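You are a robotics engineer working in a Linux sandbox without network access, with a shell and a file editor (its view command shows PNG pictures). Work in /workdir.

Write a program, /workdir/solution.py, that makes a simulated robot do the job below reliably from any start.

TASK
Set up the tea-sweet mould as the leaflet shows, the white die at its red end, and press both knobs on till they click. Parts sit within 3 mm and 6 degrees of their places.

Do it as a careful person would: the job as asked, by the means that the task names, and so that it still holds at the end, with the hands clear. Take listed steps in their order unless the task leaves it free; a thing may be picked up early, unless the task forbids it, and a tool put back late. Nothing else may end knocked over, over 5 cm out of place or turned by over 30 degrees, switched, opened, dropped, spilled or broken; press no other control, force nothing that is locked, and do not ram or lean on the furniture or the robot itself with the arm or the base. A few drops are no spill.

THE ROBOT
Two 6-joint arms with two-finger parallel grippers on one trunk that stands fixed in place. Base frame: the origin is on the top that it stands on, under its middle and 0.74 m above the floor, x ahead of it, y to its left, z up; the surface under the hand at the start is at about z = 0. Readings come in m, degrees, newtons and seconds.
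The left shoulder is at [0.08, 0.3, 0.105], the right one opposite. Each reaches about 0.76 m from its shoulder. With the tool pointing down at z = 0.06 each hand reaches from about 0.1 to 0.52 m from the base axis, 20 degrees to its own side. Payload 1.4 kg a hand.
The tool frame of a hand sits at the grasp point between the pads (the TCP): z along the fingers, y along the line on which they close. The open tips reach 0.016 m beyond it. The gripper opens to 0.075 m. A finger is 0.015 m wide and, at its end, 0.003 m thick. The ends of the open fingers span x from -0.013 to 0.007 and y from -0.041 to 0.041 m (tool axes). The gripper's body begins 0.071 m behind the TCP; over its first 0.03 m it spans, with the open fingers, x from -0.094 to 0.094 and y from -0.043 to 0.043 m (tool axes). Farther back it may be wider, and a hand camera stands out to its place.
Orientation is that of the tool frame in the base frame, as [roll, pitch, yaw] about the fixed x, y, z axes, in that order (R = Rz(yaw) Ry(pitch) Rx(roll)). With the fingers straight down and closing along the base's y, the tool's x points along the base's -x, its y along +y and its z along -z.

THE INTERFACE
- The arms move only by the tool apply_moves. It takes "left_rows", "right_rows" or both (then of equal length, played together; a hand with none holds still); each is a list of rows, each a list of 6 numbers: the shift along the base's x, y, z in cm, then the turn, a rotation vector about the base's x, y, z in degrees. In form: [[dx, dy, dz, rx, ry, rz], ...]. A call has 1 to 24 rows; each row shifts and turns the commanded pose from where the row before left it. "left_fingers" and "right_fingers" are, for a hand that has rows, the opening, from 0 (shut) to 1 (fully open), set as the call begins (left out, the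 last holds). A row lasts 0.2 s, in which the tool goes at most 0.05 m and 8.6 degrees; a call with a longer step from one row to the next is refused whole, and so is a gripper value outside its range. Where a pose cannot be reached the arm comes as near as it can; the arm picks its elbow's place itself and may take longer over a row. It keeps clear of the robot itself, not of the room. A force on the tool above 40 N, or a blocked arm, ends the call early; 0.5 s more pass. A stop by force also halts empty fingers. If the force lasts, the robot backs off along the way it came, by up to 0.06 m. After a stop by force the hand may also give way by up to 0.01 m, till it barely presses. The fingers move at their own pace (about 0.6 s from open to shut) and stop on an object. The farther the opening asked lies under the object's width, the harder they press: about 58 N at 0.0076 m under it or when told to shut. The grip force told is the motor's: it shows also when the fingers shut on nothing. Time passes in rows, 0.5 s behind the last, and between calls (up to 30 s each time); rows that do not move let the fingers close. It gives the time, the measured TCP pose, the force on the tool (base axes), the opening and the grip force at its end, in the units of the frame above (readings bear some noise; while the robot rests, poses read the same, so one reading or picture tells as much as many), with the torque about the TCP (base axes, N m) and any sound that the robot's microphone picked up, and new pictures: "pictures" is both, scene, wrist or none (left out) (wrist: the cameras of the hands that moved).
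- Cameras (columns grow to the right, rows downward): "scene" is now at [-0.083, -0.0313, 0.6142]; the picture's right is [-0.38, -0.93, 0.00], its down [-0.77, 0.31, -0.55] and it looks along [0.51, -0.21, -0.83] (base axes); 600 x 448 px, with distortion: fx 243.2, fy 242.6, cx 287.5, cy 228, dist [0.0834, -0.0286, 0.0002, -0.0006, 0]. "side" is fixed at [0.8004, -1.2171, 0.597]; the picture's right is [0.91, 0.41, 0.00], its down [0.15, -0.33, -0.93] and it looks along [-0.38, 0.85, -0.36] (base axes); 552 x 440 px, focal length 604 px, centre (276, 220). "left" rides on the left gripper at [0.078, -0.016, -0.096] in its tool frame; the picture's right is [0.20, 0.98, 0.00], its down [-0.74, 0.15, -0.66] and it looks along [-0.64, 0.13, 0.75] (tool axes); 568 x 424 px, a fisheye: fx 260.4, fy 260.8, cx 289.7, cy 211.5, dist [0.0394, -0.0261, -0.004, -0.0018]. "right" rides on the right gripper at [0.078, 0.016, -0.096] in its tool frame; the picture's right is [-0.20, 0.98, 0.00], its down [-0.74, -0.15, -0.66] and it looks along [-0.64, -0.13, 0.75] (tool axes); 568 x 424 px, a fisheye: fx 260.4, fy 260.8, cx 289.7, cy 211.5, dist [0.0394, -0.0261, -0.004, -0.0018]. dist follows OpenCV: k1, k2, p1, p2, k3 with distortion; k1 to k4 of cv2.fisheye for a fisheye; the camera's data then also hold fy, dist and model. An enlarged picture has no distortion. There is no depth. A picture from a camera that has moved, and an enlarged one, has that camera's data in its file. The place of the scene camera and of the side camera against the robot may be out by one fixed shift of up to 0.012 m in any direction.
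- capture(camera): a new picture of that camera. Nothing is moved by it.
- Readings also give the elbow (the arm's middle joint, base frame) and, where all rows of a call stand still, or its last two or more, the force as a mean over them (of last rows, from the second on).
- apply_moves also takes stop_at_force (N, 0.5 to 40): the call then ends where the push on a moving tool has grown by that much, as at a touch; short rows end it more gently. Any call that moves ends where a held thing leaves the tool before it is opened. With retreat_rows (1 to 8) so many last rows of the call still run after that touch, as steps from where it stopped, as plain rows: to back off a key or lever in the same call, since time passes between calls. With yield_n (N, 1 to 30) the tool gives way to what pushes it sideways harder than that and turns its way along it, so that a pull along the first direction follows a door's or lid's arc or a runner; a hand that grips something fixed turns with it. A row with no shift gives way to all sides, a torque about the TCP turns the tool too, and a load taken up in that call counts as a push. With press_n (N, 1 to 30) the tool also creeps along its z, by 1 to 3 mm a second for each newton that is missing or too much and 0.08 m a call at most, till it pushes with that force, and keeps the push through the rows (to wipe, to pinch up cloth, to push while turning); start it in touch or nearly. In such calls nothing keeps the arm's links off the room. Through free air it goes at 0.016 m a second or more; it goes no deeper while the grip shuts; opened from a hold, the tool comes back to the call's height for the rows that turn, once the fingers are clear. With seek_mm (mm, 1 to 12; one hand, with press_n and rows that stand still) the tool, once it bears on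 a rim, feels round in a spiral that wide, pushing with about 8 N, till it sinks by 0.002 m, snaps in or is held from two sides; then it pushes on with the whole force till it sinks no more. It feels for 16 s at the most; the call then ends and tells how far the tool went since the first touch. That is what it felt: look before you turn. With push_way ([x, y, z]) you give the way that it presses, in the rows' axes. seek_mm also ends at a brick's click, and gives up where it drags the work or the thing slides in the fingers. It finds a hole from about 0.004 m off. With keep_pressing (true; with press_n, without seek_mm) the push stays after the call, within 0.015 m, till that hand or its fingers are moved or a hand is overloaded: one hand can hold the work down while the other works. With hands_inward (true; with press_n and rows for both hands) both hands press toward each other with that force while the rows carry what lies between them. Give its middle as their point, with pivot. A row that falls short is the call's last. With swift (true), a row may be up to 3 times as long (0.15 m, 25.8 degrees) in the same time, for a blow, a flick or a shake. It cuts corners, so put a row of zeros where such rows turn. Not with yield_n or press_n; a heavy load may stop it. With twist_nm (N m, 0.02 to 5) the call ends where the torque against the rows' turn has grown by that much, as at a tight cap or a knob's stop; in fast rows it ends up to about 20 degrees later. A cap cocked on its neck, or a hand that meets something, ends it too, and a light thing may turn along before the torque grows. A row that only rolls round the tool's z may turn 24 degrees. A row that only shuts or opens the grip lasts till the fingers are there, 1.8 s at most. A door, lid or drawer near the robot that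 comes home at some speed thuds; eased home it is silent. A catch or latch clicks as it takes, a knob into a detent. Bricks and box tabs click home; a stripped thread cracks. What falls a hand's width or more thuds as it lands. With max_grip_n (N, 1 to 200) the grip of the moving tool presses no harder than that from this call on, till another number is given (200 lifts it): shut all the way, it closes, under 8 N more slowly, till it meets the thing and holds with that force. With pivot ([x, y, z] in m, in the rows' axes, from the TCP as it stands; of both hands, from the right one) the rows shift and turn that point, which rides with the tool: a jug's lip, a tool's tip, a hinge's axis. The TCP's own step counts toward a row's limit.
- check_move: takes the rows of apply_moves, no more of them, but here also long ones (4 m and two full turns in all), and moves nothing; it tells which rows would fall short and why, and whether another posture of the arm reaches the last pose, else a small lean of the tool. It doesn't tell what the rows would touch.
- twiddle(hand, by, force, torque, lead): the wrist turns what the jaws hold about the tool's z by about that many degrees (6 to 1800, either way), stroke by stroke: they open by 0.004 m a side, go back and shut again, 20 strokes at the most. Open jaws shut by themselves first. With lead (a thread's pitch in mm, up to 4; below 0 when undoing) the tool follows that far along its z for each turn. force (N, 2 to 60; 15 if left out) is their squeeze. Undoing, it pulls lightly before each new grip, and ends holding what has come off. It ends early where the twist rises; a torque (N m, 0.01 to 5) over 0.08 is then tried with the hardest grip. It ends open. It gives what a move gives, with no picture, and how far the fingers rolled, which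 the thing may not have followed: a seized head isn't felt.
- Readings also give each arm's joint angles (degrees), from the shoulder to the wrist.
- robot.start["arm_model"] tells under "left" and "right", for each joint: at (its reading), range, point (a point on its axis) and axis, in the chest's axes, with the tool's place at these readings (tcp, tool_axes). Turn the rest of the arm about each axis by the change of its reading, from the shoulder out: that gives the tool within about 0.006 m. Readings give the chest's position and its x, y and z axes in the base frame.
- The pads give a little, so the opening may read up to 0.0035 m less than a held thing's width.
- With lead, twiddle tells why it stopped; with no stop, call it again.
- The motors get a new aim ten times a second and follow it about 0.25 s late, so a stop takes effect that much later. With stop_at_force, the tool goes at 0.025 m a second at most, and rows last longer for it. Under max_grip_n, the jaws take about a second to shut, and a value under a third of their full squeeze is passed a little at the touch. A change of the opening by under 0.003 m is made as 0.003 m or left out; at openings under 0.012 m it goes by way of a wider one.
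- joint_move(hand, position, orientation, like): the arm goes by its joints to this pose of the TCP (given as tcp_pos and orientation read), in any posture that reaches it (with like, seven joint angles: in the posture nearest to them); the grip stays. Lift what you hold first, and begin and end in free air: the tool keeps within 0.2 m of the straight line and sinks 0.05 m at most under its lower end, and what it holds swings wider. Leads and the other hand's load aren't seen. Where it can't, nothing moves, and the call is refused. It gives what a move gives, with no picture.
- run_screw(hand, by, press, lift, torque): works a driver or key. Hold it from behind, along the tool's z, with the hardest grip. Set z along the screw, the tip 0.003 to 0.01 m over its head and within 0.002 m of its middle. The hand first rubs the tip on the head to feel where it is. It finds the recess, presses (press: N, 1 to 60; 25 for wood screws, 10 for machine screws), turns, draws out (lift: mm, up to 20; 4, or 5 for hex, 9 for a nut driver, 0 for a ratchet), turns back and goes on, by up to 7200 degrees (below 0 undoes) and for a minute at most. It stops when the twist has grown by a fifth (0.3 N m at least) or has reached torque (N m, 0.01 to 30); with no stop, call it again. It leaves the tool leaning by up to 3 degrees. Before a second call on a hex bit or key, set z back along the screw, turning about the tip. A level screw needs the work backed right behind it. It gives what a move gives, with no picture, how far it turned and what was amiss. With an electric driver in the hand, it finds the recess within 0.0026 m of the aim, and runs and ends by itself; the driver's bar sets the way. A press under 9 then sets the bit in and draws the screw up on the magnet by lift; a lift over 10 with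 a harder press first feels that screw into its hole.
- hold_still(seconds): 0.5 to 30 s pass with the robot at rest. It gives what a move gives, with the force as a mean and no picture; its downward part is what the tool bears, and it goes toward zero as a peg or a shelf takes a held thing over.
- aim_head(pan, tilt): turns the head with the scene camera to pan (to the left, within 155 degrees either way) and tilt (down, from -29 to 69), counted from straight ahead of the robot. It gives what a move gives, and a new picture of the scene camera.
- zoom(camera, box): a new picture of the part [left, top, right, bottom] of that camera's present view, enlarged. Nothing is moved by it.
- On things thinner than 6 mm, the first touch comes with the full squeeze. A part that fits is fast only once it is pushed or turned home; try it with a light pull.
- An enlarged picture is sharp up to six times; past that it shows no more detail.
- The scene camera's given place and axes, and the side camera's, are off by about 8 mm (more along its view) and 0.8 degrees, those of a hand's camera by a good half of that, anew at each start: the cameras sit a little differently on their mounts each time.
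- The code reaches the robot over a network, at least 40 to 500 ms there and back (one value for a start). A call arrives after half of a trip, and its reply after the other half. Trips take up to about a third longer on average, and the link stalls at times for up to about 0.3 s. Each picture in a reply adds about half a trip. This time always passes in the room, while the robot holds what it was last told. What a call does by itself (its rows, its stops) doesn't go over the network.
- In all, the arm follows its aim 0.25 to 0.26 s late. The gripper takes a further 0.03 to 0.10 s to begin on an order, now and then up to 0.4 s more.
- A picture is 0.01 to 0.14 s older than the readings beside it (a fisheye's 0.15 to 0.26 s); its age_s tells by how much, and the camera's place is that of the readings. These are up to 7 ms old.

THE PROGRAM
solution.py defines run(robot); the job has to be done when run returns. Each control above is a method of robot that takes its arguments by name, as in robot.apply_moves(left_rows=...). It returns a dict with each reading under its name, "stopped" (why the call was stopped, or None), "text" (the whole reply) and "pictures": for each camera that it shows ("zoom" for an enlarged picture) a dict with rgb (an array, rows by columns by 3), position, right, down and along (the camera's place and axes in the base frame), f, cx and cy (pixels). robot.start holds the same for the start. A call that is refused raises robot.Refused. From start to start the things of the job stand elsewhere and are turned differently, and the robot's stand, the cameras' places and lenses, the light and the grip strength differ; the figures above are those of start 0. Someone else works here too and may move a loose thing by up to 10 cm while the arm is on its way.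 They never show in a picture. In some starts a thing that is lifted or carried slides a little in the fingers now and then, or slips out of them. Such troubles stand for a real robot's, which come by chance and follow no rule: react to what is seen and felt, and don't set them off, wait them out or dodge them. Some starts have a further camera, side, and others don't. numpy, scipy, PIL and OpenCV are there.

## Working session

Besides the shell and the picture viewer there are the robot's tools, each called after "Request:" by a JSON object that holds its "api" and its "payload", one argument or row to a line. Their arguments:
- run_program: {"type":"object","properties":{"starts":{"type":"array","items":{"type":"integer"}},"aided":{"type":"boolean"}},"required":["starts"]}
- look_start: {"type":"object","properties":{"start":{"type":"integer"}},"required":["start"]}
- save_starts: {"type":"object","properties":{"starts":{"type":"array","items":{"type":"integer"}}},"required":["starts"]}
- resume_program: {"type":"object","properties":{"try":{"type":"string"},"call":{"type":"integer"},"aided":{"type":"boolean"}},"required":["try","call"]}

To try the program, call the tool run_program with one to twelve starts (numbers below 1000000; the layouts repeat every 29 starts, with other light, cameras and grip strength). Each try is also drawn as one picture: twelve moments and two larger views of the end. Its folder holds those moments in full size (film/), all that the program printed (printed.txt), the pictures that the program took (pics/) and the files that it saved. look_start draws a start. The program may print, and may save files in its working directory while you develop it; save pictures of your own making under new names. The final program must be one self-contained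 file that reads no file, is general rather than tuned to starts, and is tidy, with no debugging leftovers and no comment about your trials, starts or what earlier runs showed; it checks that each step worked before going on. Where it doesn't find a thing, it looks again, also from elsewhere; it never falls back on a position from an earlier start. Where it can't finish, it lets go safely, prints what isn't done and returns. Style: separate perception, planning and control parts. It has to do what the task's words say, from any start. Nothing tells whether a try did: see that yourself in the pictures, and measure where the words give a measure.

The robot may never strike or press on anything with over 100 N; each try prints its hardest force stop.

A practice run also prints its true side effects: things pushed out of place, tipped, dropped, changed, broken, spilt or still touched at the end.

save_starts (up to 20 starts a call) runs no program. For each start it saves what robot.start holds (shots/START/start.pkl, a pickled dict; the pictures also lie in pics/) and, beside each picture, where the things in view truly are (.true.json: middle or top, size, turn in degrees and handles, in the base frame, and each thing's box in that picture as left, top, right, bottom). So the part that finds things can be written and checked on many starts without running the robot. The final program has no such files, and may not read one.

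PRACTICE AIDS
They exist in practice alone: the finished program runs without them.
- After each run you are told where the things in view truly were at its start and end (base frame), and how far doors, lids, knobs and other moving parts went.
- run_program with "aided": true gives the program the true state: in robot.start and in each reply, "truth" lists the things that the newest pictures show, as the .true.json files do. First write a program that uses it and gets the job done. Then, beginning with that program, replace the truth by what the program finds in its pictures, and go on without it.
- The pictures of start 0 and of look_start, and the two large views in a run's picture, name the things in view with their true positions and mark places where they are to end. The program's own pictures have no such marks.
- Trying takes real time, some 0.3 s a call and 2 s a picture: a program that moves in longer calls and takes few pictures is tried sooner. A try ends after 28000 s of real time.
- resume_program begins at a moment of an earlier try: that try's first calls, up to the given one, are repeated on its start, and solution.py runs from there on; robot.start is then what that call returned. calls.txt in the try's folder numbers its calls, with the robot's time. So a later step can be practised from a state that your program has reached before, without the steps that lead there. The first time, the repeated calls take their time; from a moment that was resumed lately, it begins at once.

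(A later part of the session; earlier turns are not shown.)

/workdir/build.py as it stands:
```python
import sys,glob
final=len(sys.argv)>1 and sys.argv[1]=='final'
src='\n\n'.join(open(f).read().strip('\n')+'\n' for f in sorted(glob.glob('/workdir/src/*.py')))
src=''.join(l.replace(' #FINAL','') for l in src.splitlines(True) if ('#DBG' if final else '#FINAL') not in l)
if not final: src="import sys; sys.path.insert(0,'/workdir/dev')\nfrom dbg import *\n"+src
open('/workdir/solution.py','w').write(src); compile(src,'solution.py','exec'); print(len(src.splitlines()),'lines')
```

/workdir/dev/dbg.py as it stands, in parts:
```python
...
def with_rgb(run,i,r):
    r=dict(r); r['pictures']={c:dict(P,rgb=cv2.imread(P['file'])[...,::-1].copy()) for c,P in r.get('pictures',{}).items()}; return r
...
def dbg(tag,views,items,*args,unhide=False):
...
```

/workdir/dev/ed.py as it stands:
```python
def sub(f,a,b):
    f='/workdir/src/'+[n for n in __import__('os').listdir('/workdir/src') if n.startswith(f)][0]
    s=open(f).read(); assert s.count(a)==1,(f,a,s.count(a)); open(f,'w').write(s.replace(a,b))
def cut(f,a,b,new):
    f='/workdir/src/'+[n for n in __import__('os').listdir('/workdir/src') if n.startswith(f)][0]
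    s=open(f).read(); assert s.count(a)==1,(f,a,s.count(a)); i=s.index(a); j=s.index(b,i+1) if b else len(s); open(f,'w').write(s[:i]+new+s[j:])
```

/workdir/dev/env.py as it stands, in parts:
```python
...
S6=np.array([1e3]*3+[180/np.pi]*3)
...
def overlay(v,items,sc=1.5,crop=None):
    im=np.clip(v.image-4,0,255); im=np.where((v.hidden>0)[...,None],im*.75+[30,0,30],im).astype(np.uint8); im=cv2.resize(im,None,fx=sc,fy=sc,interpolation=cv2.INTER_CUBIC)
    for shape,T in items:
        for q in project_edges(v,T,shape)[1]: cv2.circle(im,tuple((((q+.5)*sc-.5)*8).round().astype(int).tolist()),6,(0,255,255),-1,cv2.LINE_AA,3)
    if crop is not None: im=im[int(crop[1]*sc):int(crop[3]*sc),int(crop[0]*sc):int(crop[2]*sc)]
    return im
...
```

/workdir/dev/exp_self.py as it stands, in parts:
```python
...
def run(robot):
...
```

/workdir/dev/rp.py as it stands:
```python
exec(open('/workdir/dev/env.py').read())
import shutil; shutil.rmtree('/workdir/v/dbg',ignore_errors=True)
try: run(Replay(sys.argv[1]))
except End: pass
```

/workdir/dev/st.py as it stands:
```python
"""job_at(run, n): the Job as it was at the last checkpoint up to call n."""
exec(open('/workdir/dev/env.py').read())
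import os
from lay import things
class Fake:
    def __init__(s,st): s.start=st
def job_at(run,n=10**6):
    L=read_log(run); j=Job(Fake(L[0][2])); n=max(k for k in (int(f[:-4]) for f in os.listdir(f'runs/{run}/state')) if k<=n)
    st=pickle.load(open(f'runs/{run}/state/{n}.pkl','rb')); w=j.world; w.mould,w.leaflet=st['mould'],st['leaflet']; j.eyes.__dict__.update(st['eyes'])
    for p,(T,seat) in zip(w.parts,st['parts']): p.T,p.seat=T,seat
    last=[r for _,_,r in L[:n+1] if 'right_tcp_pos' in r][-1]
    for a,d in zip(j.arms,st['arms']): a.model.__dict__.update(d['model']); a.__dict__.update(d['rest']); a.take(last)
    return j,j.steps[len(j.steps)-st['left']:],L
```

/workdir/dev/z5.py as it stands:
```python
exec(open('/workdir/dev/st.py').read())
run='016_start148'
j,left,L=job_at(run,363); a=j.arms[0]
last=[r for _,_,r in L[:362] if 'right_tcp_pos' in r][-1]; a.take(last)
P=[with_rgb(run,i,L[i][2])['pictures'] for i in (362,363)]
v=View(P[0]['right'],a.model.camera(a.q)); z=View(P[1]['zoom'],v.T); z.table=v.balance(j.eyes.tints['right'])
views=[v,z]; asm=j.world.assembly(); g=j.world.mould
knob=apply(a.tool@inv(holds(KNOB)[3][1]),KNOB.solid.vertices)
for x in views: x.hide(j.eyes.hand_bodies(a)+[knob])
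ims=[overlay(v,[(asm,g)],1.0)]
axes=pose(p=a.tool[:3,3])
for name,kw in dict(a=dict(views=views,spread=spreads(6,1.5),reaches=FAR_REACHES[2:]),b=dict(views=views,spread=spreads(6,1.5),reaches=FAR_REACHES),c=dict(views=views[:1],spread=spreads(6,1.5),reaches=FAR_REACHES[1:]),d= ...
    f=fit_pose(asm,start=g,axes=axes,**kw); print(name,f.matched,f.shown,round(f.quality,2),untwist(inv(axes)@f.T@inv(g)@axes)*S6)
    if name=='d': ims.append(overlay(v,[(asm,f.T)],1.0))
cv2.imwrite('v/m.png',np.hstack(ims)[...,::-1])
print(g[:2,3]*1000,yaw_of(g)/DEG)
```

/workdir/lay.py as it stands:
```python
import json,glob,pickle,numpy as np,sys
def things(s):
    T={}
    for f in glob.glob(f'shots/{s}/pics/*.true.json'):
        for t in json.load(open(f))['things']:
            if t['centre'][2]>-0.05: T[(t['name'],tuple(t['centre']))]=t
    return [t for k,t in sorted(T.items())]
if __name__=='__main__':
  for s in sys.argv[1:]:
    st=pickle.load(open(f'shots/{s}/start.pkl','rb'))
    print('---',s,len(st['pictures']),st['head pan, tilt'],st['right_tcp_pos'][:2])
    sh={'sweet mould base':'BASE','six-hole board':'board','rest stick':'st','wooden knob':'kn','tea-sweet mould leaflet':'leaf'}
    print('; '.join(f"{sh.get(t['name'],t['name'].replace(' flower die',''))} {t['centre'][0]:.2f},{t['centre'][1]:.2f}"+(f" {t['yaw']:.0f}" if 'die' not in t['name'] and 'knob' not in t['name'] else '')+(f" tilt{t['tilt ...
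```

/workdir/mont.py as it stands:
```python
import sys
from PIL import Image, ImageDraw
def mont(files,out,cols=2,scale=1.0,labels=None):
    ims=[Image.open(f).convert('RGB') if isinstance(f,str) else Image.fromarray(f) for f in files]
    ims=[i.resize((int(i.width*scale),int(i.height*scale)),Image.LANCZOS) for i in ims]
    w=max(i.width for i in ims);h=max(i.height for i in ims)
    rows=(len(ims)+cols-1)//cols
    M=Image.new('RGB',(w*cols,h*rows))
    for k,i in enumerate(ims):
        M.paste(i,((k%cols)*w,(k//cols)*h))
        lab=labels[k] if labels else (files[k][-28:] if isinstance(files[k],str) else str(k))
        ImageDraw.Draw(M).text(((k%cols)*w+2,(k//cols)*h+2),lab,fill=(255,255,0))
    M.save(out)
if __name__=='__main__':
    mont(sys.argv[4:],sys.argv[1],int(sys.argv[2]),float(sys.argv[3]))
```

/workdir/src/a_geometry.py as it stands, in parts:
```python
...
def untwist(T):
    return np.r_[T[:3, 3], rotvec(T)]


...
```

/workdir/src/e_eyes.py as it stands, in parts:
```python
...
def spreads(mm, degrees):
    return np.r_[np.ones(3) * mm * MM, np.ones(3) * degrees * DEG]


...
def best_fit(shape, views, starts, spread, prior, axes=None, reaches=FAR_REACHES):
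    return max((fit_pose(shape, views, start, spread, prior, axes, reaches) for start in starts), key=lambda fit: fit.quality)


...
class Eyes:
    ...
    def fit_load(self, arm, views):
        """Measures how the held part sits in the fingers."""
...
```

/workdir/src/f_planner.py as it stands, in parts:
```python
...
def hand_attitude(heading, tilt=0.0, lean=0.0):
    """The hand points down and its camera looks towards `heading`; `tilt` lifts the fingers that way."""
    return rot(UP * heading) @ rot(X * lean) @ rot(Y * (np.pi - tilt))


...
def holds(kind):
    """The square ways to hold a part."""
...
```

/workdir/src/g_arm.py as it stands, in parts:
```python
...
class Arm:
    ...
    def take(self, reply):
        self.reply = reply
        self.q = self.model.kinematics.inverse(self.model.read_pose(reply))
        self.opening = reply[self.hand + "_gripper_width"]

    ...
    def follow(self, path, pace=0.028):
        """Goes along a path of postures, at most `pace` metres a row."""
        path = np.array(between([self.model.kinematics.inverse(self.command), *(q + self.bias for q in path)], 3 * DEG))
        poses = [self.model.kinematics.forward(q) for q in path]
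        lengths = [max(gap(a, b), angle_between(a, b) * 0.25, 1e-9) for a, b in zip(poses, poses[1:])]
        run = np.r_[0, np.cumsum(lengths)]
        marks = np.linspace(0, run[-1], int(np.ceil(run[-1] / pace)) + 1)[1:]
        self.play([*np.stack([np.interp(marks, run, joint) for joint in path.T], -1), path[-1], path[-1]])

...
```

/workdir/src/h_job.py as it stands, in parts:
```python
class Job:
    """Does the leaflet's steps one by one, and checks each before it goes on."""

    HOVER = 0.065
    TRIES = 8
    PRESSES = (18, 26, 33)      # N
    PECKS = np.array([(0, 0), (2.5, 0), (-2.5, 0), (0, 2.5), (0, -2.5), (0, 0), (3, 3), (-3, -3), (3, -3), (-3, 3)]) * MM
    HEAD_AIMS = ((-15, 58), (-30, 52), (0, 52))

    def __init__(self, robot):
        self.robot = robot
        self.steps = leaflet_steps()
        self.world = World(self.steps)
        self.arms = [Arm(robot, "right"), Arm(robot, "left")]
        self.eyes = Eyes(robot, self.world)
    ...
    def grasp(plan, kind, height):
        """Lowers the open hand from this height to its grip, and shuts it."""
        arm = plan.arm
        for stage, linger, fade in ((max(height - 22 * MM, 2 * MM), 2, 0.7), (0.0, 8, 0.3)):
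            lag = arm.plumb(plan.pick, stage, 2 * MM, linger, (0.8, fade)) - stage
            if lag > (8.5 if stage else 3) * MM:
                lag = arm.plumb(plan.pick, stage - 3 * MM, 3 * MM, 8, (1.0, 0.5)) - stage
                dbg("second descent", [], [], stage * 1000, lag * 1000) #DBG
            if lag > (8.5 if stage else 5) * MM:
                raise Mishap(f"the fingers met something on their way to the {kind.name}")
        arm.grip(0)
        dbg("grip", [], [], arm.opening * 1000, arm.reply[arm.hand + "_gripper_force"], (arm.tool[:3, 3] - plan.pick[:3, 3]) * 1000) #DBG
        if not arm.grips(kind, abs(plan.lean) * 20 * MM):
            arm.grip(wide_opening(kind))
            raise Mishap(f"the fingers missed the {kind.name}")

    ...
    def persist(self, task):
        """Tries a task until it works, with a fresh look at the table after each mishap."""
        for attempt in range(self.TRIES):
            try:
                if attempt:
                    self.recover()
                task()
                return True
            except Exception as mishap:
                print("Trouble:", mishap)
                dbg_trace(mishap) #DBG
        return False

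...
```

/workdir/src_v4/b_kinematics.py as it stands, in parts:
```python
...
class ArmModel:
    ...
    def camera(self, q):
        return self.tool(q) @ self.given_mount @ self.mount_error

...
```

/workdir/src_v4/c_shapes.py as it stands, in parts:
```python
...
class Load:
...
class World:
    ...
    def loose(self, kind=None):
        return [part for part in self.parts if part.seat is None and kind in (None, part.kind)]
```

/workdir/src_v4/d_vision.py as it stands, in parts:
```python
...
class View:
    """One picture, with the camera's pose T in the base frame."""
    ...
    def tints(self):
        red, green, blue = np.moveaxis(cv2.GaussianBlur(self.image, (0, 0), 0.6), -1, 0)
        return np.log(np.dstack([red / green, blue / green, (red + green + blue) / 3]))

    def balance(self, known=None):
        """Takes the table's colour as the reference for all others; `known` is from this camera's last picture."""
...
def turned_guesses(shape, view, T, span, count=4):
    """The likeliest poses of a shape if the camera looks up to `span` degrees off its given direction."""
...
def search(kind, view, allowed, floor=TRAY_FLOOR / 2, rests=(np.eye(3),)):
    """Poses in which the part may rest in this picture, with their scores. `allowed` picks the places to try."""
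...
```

```bash
cd /workdir; cat >> dev/z5.py <<'E'
ims=[overlay(z,[(asm,g)],1.0)]
for nm,x in (('wide',[v]),('zoom',[z]),('both',views)):
    st=turned_guesses(asm,v,g,3.5)
    f=best_fit(asm,x,st,spreads(6,1.5),g,v.T,FAR_REACHES[2:]); print(nm,f.matched,f.shown,round(f.quality,2),untwist(inv(v.T)@f.T@inv(g)@v.T)*S6,untwist(inv(axes)@f.T@inv(g)@axes)*S6)
    if nm=='wide': ims.append(overlay(v,[(asm,f.T)],1.0))
cv2.imwrite('v/m.png',np.hstack(ims)[...,::-1])
E
python dev/z5.py
```

```text
a 89 234 0.29 [-0.23  0.86  0.31 -0.16 -1.83  0.75]
b 84 236 0.29 [ 1.17  0.75 -1.38 -0.28 -3.02  1.03]
c 59 170 0.27 [ 5.24  1.68  0.05 -1.81 -1.82  2.04]
d 99 236 0.34 [ 0.9   0.85  0.5  -0.02 -0.41  0.14]
[ 368.16 -183.84] -43.852846600880305
wide 141 168 0.74 [ 2.6   5.03  2.62 -0.41  0.14 -0.31] [ 4.86  1.68  4.86 -0.31 -0.39  0.2 ]
zoom 59 62 0.71 [ 0.92 -0.79  0.51 -0.61  0.05 -0.04] [ 0.82  0.87  0.38 -0.12 -0.6   0.  ]
both 148 227 0.57 [ 2.53  5.12  2.63 -0.37  0.17 -0.3 ] [ 4.87  1.65  4.86 -0.28 -0.35  0.22]Traceback (most recent call last):
  File "/workdir/dev/z5.py", line 22, in <module>
    cv2.imwrite('v/m.png',np.hstack(ims)[...,::-1])
                          ~~~~~~~~~^^^^^
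    return _nx.concatenate(arrs, 1, dtype=dtype, casting=casting)
           ~~~~~~~~~~~~~~~^^^^^^^^^^^^^^^^^^^^^^^^^^^^^^^^^^^^^^^
ValueError: all the input array dimensions except for the concatenation axis must match exactly, but along dimension 0, the array at index 0 has size 568 and the array at index 1 has size 424
```

View /workdir/v/m.png

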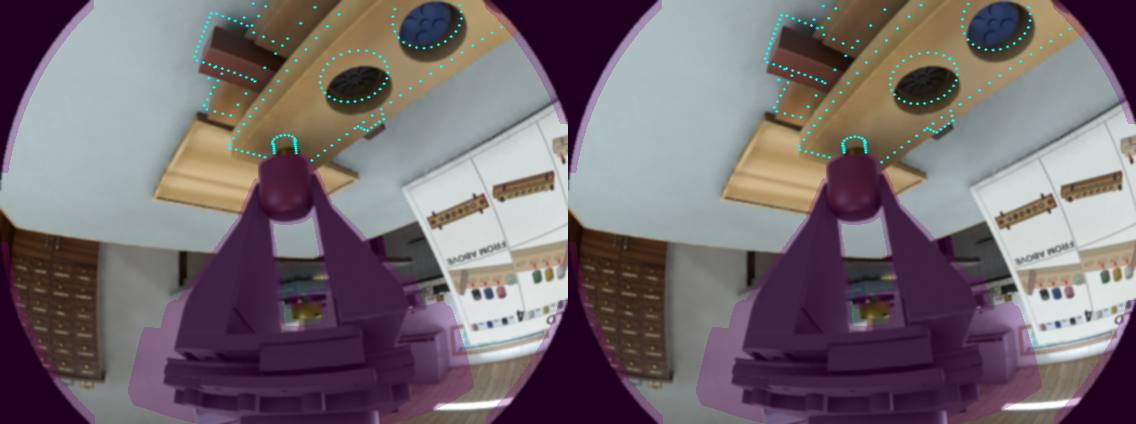

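```bash
cd /workdir/dev; python - <<'E'
from ed import *
sub('g_','''        """Goes along a path of postures, at most `pace` metres a row."""''','''        """Goes along a path of postures, at most `pace` metres a row. It slows down at the end, as the arm would swing on."""''')
sub('g_','''        marks = np.linspace(0, run[-1], int(np.ceil(run[-1] / pace)) + 1)[1:]
''','''        speeds = np.r_[0.5, np.ones(max(int(np.ceil(run[-1] / pace - 1.9)), 0)), 0.7, 0.45, 0.2, 0.05]
        marks = np.cumsum(speeds) / speeds.sum() * run[-1]
''')
E
cd ..; python dev/rp.py 016_start146 2>&1 | grep -A2 "inspect black" | cut -c1-200 | head -30
```

```text
(no output)
```

```bash
cd /workdir; timeout 500 python dev/rp.py 016_start146 > v/rp.txt 2>&1; tail -5 v/rp.txt | cut -c1-200; wc -l v/rp.txt
```

```text
    picture = self.robot.capture(camera=camera)["pictures"][camera]
              ~~~~~~~~~~~~~~~~~~~~~~~~~~~~~~~~~~~~~~~~~~~~~^^^^^^^^
KeyError: 'scene'
BUG KeyError('scene')
diverged capture zoom
113 v/rp.txt
```

```bash
cd /workdir; sed -n 148,157p runs/016_start146/dbg.txt | cut -c1-220; cat > dev/z7.py <<'E'
exec(open('/workdir/dev/st.py').read())
run='016_start146'
j,left,L=job_at(run,253); a=j.arms[0]; part=j.world.loose(DIES[5])[0]; part.T=None
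h=[x for c,x in holds(DIES[5]) if abs(np.degrees(np.arcsin(x[0,2]))-38)<1][0]
a.load=Load(part,h.copy()); ims=[]
for n in (253,258,263):
    last=[r for _,_,r in L[:n] if 'right_tcp_pos' in r][-1]; a.take(last)
    P=[with_rgb(run,i,L[i][2])['pictures'] for i in (n-1,n)]
    v=View(P[0]['right'],a.model.camera(a.q)); z=View(P[1]['zoom'],v.T); z.table=v.balance(j.eyes.tints['right'])
    f=j.eyes.fit_load(a,[v,z]); print(n,f.matched,f.shown,untwist(inv(a.held)@f.T)*S6)
    ims.append(overlay(z,[(DIES[5],f.T)],.7))
cv2.imwrite('v/m.png',np.hstack([i[:390,:390] for i in ims])[...,::-1])
E
python dev/z7.py
```

```text
[237 530s] plan black die: left 3.69 [ 14.28 -15.02 142.64  14.29  77.65  -9.22] tilt 38.0 0.0 [-6.16  0.   15.07] None
[241 538s] look black die: 0.8 [342.41 201.92  26.73] [-1.23 -0.18  0.92] 1.0
[241 538s] plan black die: left 3.1 [ 14.39 -15.42 142.69  14.63  77.71  -9.14] tilt 38.0 0.0 [-6.16  0.   15.07] None
[243 547s] settle: [3.46 0.58 2.84] [-0.19  0.11 -0.49 -0.21  0.17  0.  ] [ 0.18 -0.18 -0.02 -0.25  0.23  0.26]
[244 551s] settle: [1.01 0.19 0.36] [-0.08  0.16 -0.17 -0.04  0.02  0.02] [ 0.25 -0.23  0.18 -0.17  0.16  0.26]
[246 551s] look black die: 0.83 [341.67 200.63  26.9 ] [-0.74 -1.3   0.17] 1.0
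[249 562s] grip: 26.6 50.6 [0.44 0.33 0.16]
[253 568s] slid?: (124, 176) (142, 177) 0.62 0.7 [ 0.97  0.19 -2.62 -0.41  1.31  0.29]
[253 568s] inspect black die: (124, 176) [ 0.63  0.27 -2.55 -0.25  1.85  0.17] (325, 358) [ 0.92 -1.67  0.46 -0.06 -0.13  0.28]
[255 576s] settle: [-0.48  2.07 -6.44] [-0.07  0.22  0.75 -0.27 -0.08  0.08] [ 0.2  -0.2   0.17 -0.11  0.11  0.18]Traceback (most recent call last):
  File "/workdir/dev/z7.py", line 9, in <module>
    v=View(P[0]['right'],a.model.camera(a.q)); z=View(P[1]['zoom'],v.T); z.table=v.balance(j.eyes.tints['right'])
           ~~~~^^^^^^^^^
KeyError: 'right'
```

View /workdir/v/m.png

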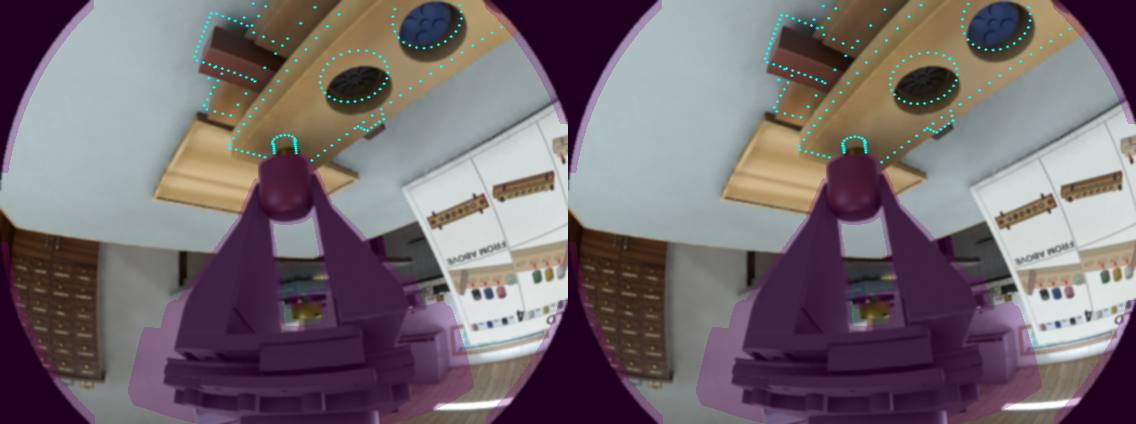

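```bash
cd /workdir; sed -i "s/a=j.arms\[0\]/a=j.arms[1]/; s/\['right'\]/['left']/g" dev/z7.py; python dev/z7.py
```

```text
253 114 132 [-2.62  0.36  1.22  0.21  1.88  0.02]
258 113 136 [-2.66  0.39  1.18  0.22  1.73  0.01]
[0 0s] slid?: (103, 130) (114, 129) 0.7 0.78 [ 0.77  0.28 -2.27 -0.28  2.49  0.13]
263 103 130 [-2.58  0.37  1.25  0.18  2.55  0.03]
```

View /workdir/v/m.png

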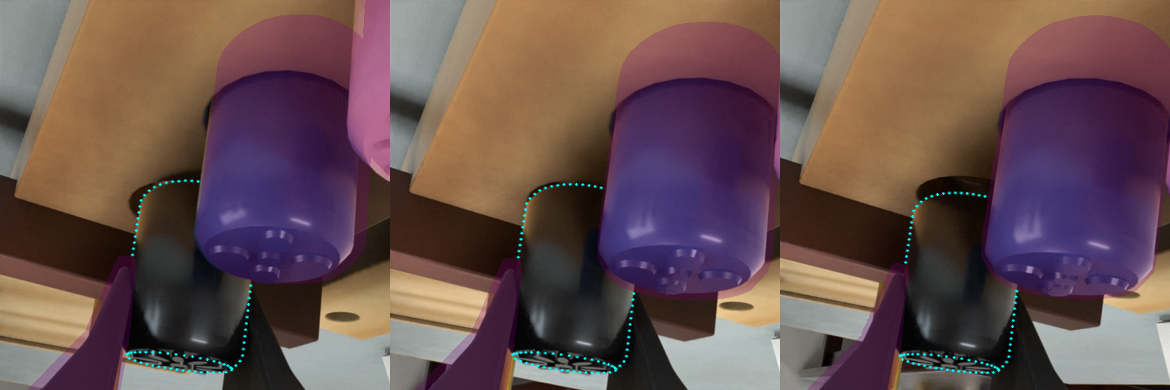

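```bash
cd /workdir; cat > dev/z8.py <<'E'
exec(open('/workdir/dev/env.py').read())
import re,os
def vec(s): return np.array(s.split(),float)
rows=[]
for run in sorted(os.listdir('runs')):
    if not run.startswith(sys.argv[1]): continue
    acc=None
    for l in open(f'runs/{run}/dbg.txt'):
        m=re.search(r'plan (.*?): (\w+) .*tilt (\S+)',l)
        if m: name,hand,tilt=m[1],m[2],float(m[3]); acc=np.zeros(3); first=True
        m=re.search(r'inspect .*?: \(\d+, \d+\) \[(.*?)\]',l)
        if m: acc=acc+hand_attitude(0,tilt*DEG)@vec(m[1])[:3]
        m=re.search(r'lowered: -3.0 \[(.*?)\]',l)
        if m and first: first=False; rows.append((name,hand,tilt,*acc,*vec(m[1])[:3]))
for grp in ('die','knob','stick'):
  for lo,hi in ((-50,5),(5,25),(25,50)):
    R=np.array([r[2:] for r in rows if grp in r[0] and lo<=r[2]<hi and r[8]<2])
    if len(R)<3: continue
    print(grp,(lo,hi),len(R),'corr mean',R[:,1:4].mean(0),'sd',R[:,1:4].std(0),'resid mean',R[:,4:].mean(0),'sd',R[:,4:].std(0),'slope x',np.polyfit(R[:,1],R[:,4],1),'y',np.polyfit(R[:,2],R[:,5],1),'z',np.polyfit(R[:,3],R[:,6],1))
print(*[(r[0],r[2],np.array(r[3:]).round(1)) for r in rows if 'die' in r[0] and abs(r[3])>1.5],sep='\n')
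E
python dev/z8.py 016
```

```text
die (5, 25) 51 corr mean [-0.22  0.06  0.23] sd [0.5  0.31 0.77] resid mean [ 0.42  0.08 -0.46] sd [0.41 0.51 0.35] slope x [-0.05  0.41] y [-0.08  0.08] z [ 0.05 -0.47]
die (25, 50) 19 corr mean [-0.02  0.04  0.26] sd [1.25 0.39 0.7 ] resid mean [ 0.44  0.07 -0.17] sd [0.52 0.4  0.49] slope x [0.06 0.44] y [-0.09  0.07] z [ 0.31 -0.25]
knob (5, 25) 19 corr mean [-0.21 -0.44  0.66] sd [0.55 0.18 0.61] resid mean [1.14 0.11 1.16] sd [0.54 0.34 0.41] slope x [0.62 1.27] y [0.27 0.23] z [0.07 1.11]
stick (-50, 5) 13 corr mean [ 0.01 -0.15  0.45] sd [0.34 0.23 0.61] resid mean [ 0.67  0.29 -0.88] sd [0.67 0.5  0.26] slope x [-0.66  0.68] y [0.19 0.32] z [ 0.18 -0.96]
stick (5, 25) 7 corr mean [ 0.01 -0.17 -0.05] sd [0.51 0.22 0.46] resid mean [ 0.27 -0.07 -0.86] sd [0.51 0.44 0.45] slope x [0.01 0.27] y [ 0.35 -0.02] z [-0.04 -0.86]
stick (25, 50) 4 corr mean [-0.22 -0.22  1.28] sd [1.54 0.09 1.62] resid mean [ 1.47  0.31 -0.22] sd [0.72 0.64 0.59] slope x [0.06 1.48] y [0.2  0.36] z [-0.25  0.09]
('blue die', 30.0, array([-2.7, -0.3,  1.9,  0.2,  0.6, -0.2]))
('black die', 30.0, array([ 1.8, -0.7, -0.9, -0.3, -0.5, -1.1]))
('black die', 30.0, array([ 1.9, -0.6, -0.8, -0.4,  0.3, -0.6]))
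('green die', 30.0, array([ 2. ,  0.7, -0.5,  2.1,  0.4,  0.2]))
```

```bash
cd /workdir; sed -n 166,214p runs/016_start146/dbg.txt | cut -c1-200 | grep -v settle
```

```text
[263 593s] aim: 0.59 [ 0.63 -0.48 13.97 -0.12  1.14 -0.06]
[264 599s] lowered: 2.0 [ 3.71 -0.09 10.91  0.03 -1.24 -0.34] [3.1, -5.4, 3.1]
[265 603s] followed: 10.68 [-0.1, 0.6, 1.0]
[267 610s] lowered: 2.0 [ 1.07  0.08 10.72 -0.11 -0.55 -0.2 ] [-5.1, 10.8, -0.3]
[268 614s] followed: 10.85 [0.1, -0.6, 3.0]
[270 621s] lowered: 2.0 [ 4.5   0.85 10.89  0.19 -1.43 -0.11] [1.5, -3.7, 1.7]
[271 625s] followed: 10.75 [-1.6, 5.1, 0.1]
[273 632s] lowered: 2.0 [ 4.91  0.4  12.29  0.17 -1.41 -0.3 ] [2.7, -5.1, 3.2]
[274 636s] followed: 11.75 [-3.0, 6.0, 0.4]
[276 643s] lowered: 2.0 [ 4.33  0.74 11.12  0.25 -1.22 -0.14] [1.7, -2.1, 1.9]
[277 647s] followed: 10.7 [-3.9, 7.2, -0.6]
[281 654s] slid?: (113, 166) (119, 166) 0.59 0.62 [ 0.07  0.11  0.06 -0.02  1.22 -0.02]
[281 654s] inspect black die: (113, 166) [ 0.03  0.15  0.4  -0.03  0.35  0.  ] (306, 339) [ 0.14 -0.81  0.01  0.   -0.01  0.05]
[281 654s] aim: 1.27 [ 0.09  1.3  13.   -0.15  0.58  0.07]
[282 659s] lowered: 2.0 [ 4.2   0.67 10.74  0.05 -1.3   0.15] [0.2, 0.3, 1.1]
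[283 664s] followed: 10.3 [-0.2, 2.4, 1.7]
[285 670s] lowered: 2.0 [ 2.01  2.16 12.37  0.2  -0.77  0.36] [-0.1, -1.0, -0.7]
[286 674s] followed: 11.91 [0.4, -0.9, 2.6]
[288 681s] lowered: 2.0 [ 3.07  0.5  10.29  0.1  -1.01  0.22] [-0.1, 1.2, -0.7]
[289 685s] followed: 10.3 [-2.1, 4.9, -1.4]
[291 693s] lowered: 2.0 [ 0.93  0.61 10.75  0.12 -0.68 -0.31] [-1.3, 1.5, 0.2]
[292 697s] followed: 10.54 [-0.8, 1.7, 1.3]
[294 704s] lowered: 2.0 [ 3.94 -1.17 10.83 -0.07 -1.   -0.11] [1.7, -5.8, 0.0]
[295 708s] followed: 10.5 [-2.4, 4.9, -0.8]
[296 710s] MISHAP: Mishap('the black die does not go into its place')
[301 729s] set down: [167.88 -19.14  22.58] [-0.5, 1.1, 2.3]
[308 744s] mould again: 885 979 [-1.04  1.42  0.12 -0.04 -0.07 -0.15]
[308 744s] leaflet: [0.86]
[308 744s] mast: 60 60 0.8 [-0.2  -1.03  0.12]
[314 744s] survey:
[314 744s] plan black die: right 1.64 [ 68.65   9.15 113.51  48.22  88.01  -8.27] tilt 10.0 0.0 [-1.74  0.   15.12] None
[319 758s] look black die: 0.77 [168.47 -19.53  18.93] [ 0.59 -0.4  -3.65] 1.0
[319 758s] plan black die: right 1.09 [ 68.58   9.39 114.11  47.42  87.79  -9.5 ] tilt 10.0 0.0 [-1.74  0.   15.12] None
[322 766s] track black die: 0.64 [(0.66, 2), (0.44, 65)]
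[323 766s] look black die: 0.7 [169.43 -19.64  19.33] [ 0.96 -0.11  0.4 ] 1.0
[323 766s] plan black die: right 1.23 [ 68.12   9.42 113.99  47.37  88.96  -2.87] tilt 10.0 0.0 [-1.74  0.   15.12] None
[326 774s] track black die: 0.66 [(0.66, 1), (0.44, 69)]
[327 774s] look black die: 0.69 [169.72 -19.57  19.41] [0.29 0.07 0.08] 1.0
[327 774s] plan black die: right 1.22 [ 68.34   9.44 113.94  47.53  87.86  -9.11] tilt 10.0 0.0 [-1.74  0.   15.12] None
[330 783s] track black die: 0.68 [(0.69, 1), (0.34, 76)]
[331 783s] look black die: 0.71 [169.71 -19.72  19.42] [-0.01 -0.15  0.01] 1.0
[334 793s] grip: 26.6 49.9 [-0.17 -0.65  1.22]
[337 798s] inspect black die: (140, 167) [-0.14 -0.07 -0.71 -0.19 -0.17  0.04] (376, 484) [-1.71  2.51 -0.17 -0.01 -0.26 -0.3 ]
```

```bash
cd /workdir/dev; python - <<'E'
from ed import *
sub('h_','[(0, 0), (2.5, 0), (-2.5, 0), (0, 2.5), (0, -2.5), (0, 0), (3, 3), (-3, -3), (3, -3), (-3, 3)]','[(0, 0), (-2.5, 0), (2.5, 0), (0, 2.5), (0, -2.5), (0, 0), (-5, 0), (5, 0), (-3, 3), (-3, -3)]')
E
cd ..; python build.py; python dev/u5.py 8 11 22 18; cat > dev/sumr.py <<'E'
"""sumr.py NNN: one line per try of a batch."""
import sys,glob,re,os
for d in sorted(glob.glob(f'/workdir/runs/{sys.argv[1]}_start*'),key=lambda d:int(d.split('start')[1])):
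    s=int(d.split('start')[1]); P=[l.strip() for l in open(d+'/printed.txt')] if os.path.exists(d+'/printed.txt') else []
    t=open(d+'/dbg.txt').read() if os.path.exists(d+'/dbg.txt') else ''
    print(s,'L%d'%(s%29),(re.findall(r'\[(\d+ \d+s)\]',t) or [''])[-1],'followed',t.count('followed:'),'2nd',t.count('second descent'),'|',' / '.join(p.replace('Trouble: ','')[:110] for p in P))
E
```

```text
2032 lines
8 10 10 r0(3) r10(4) l20(2) r20(2) l45(8) r10(2) r30(3) r20(3) r0(1) r0(3) r10(2) 5s
11 10 10 r10(3) r10(5) l10(2) l20(2) l20(2) r20(2) l30(3) r30(3) r10(1) r-25(5) r10(2) 4s
22 10 10 r10(3) r0(2) l10(2) l10(2) l20(2) r-12(3) l30(3) r30(3) r10(1) r20(2) r10(2) 5s
18 10 10 r30(5) r38L24S-14(11)>r10(3) r10(2) r10(2) l30(3) r10(1) r20(2) r10(2) r10(2) r10(2) r30(3) 7s
```

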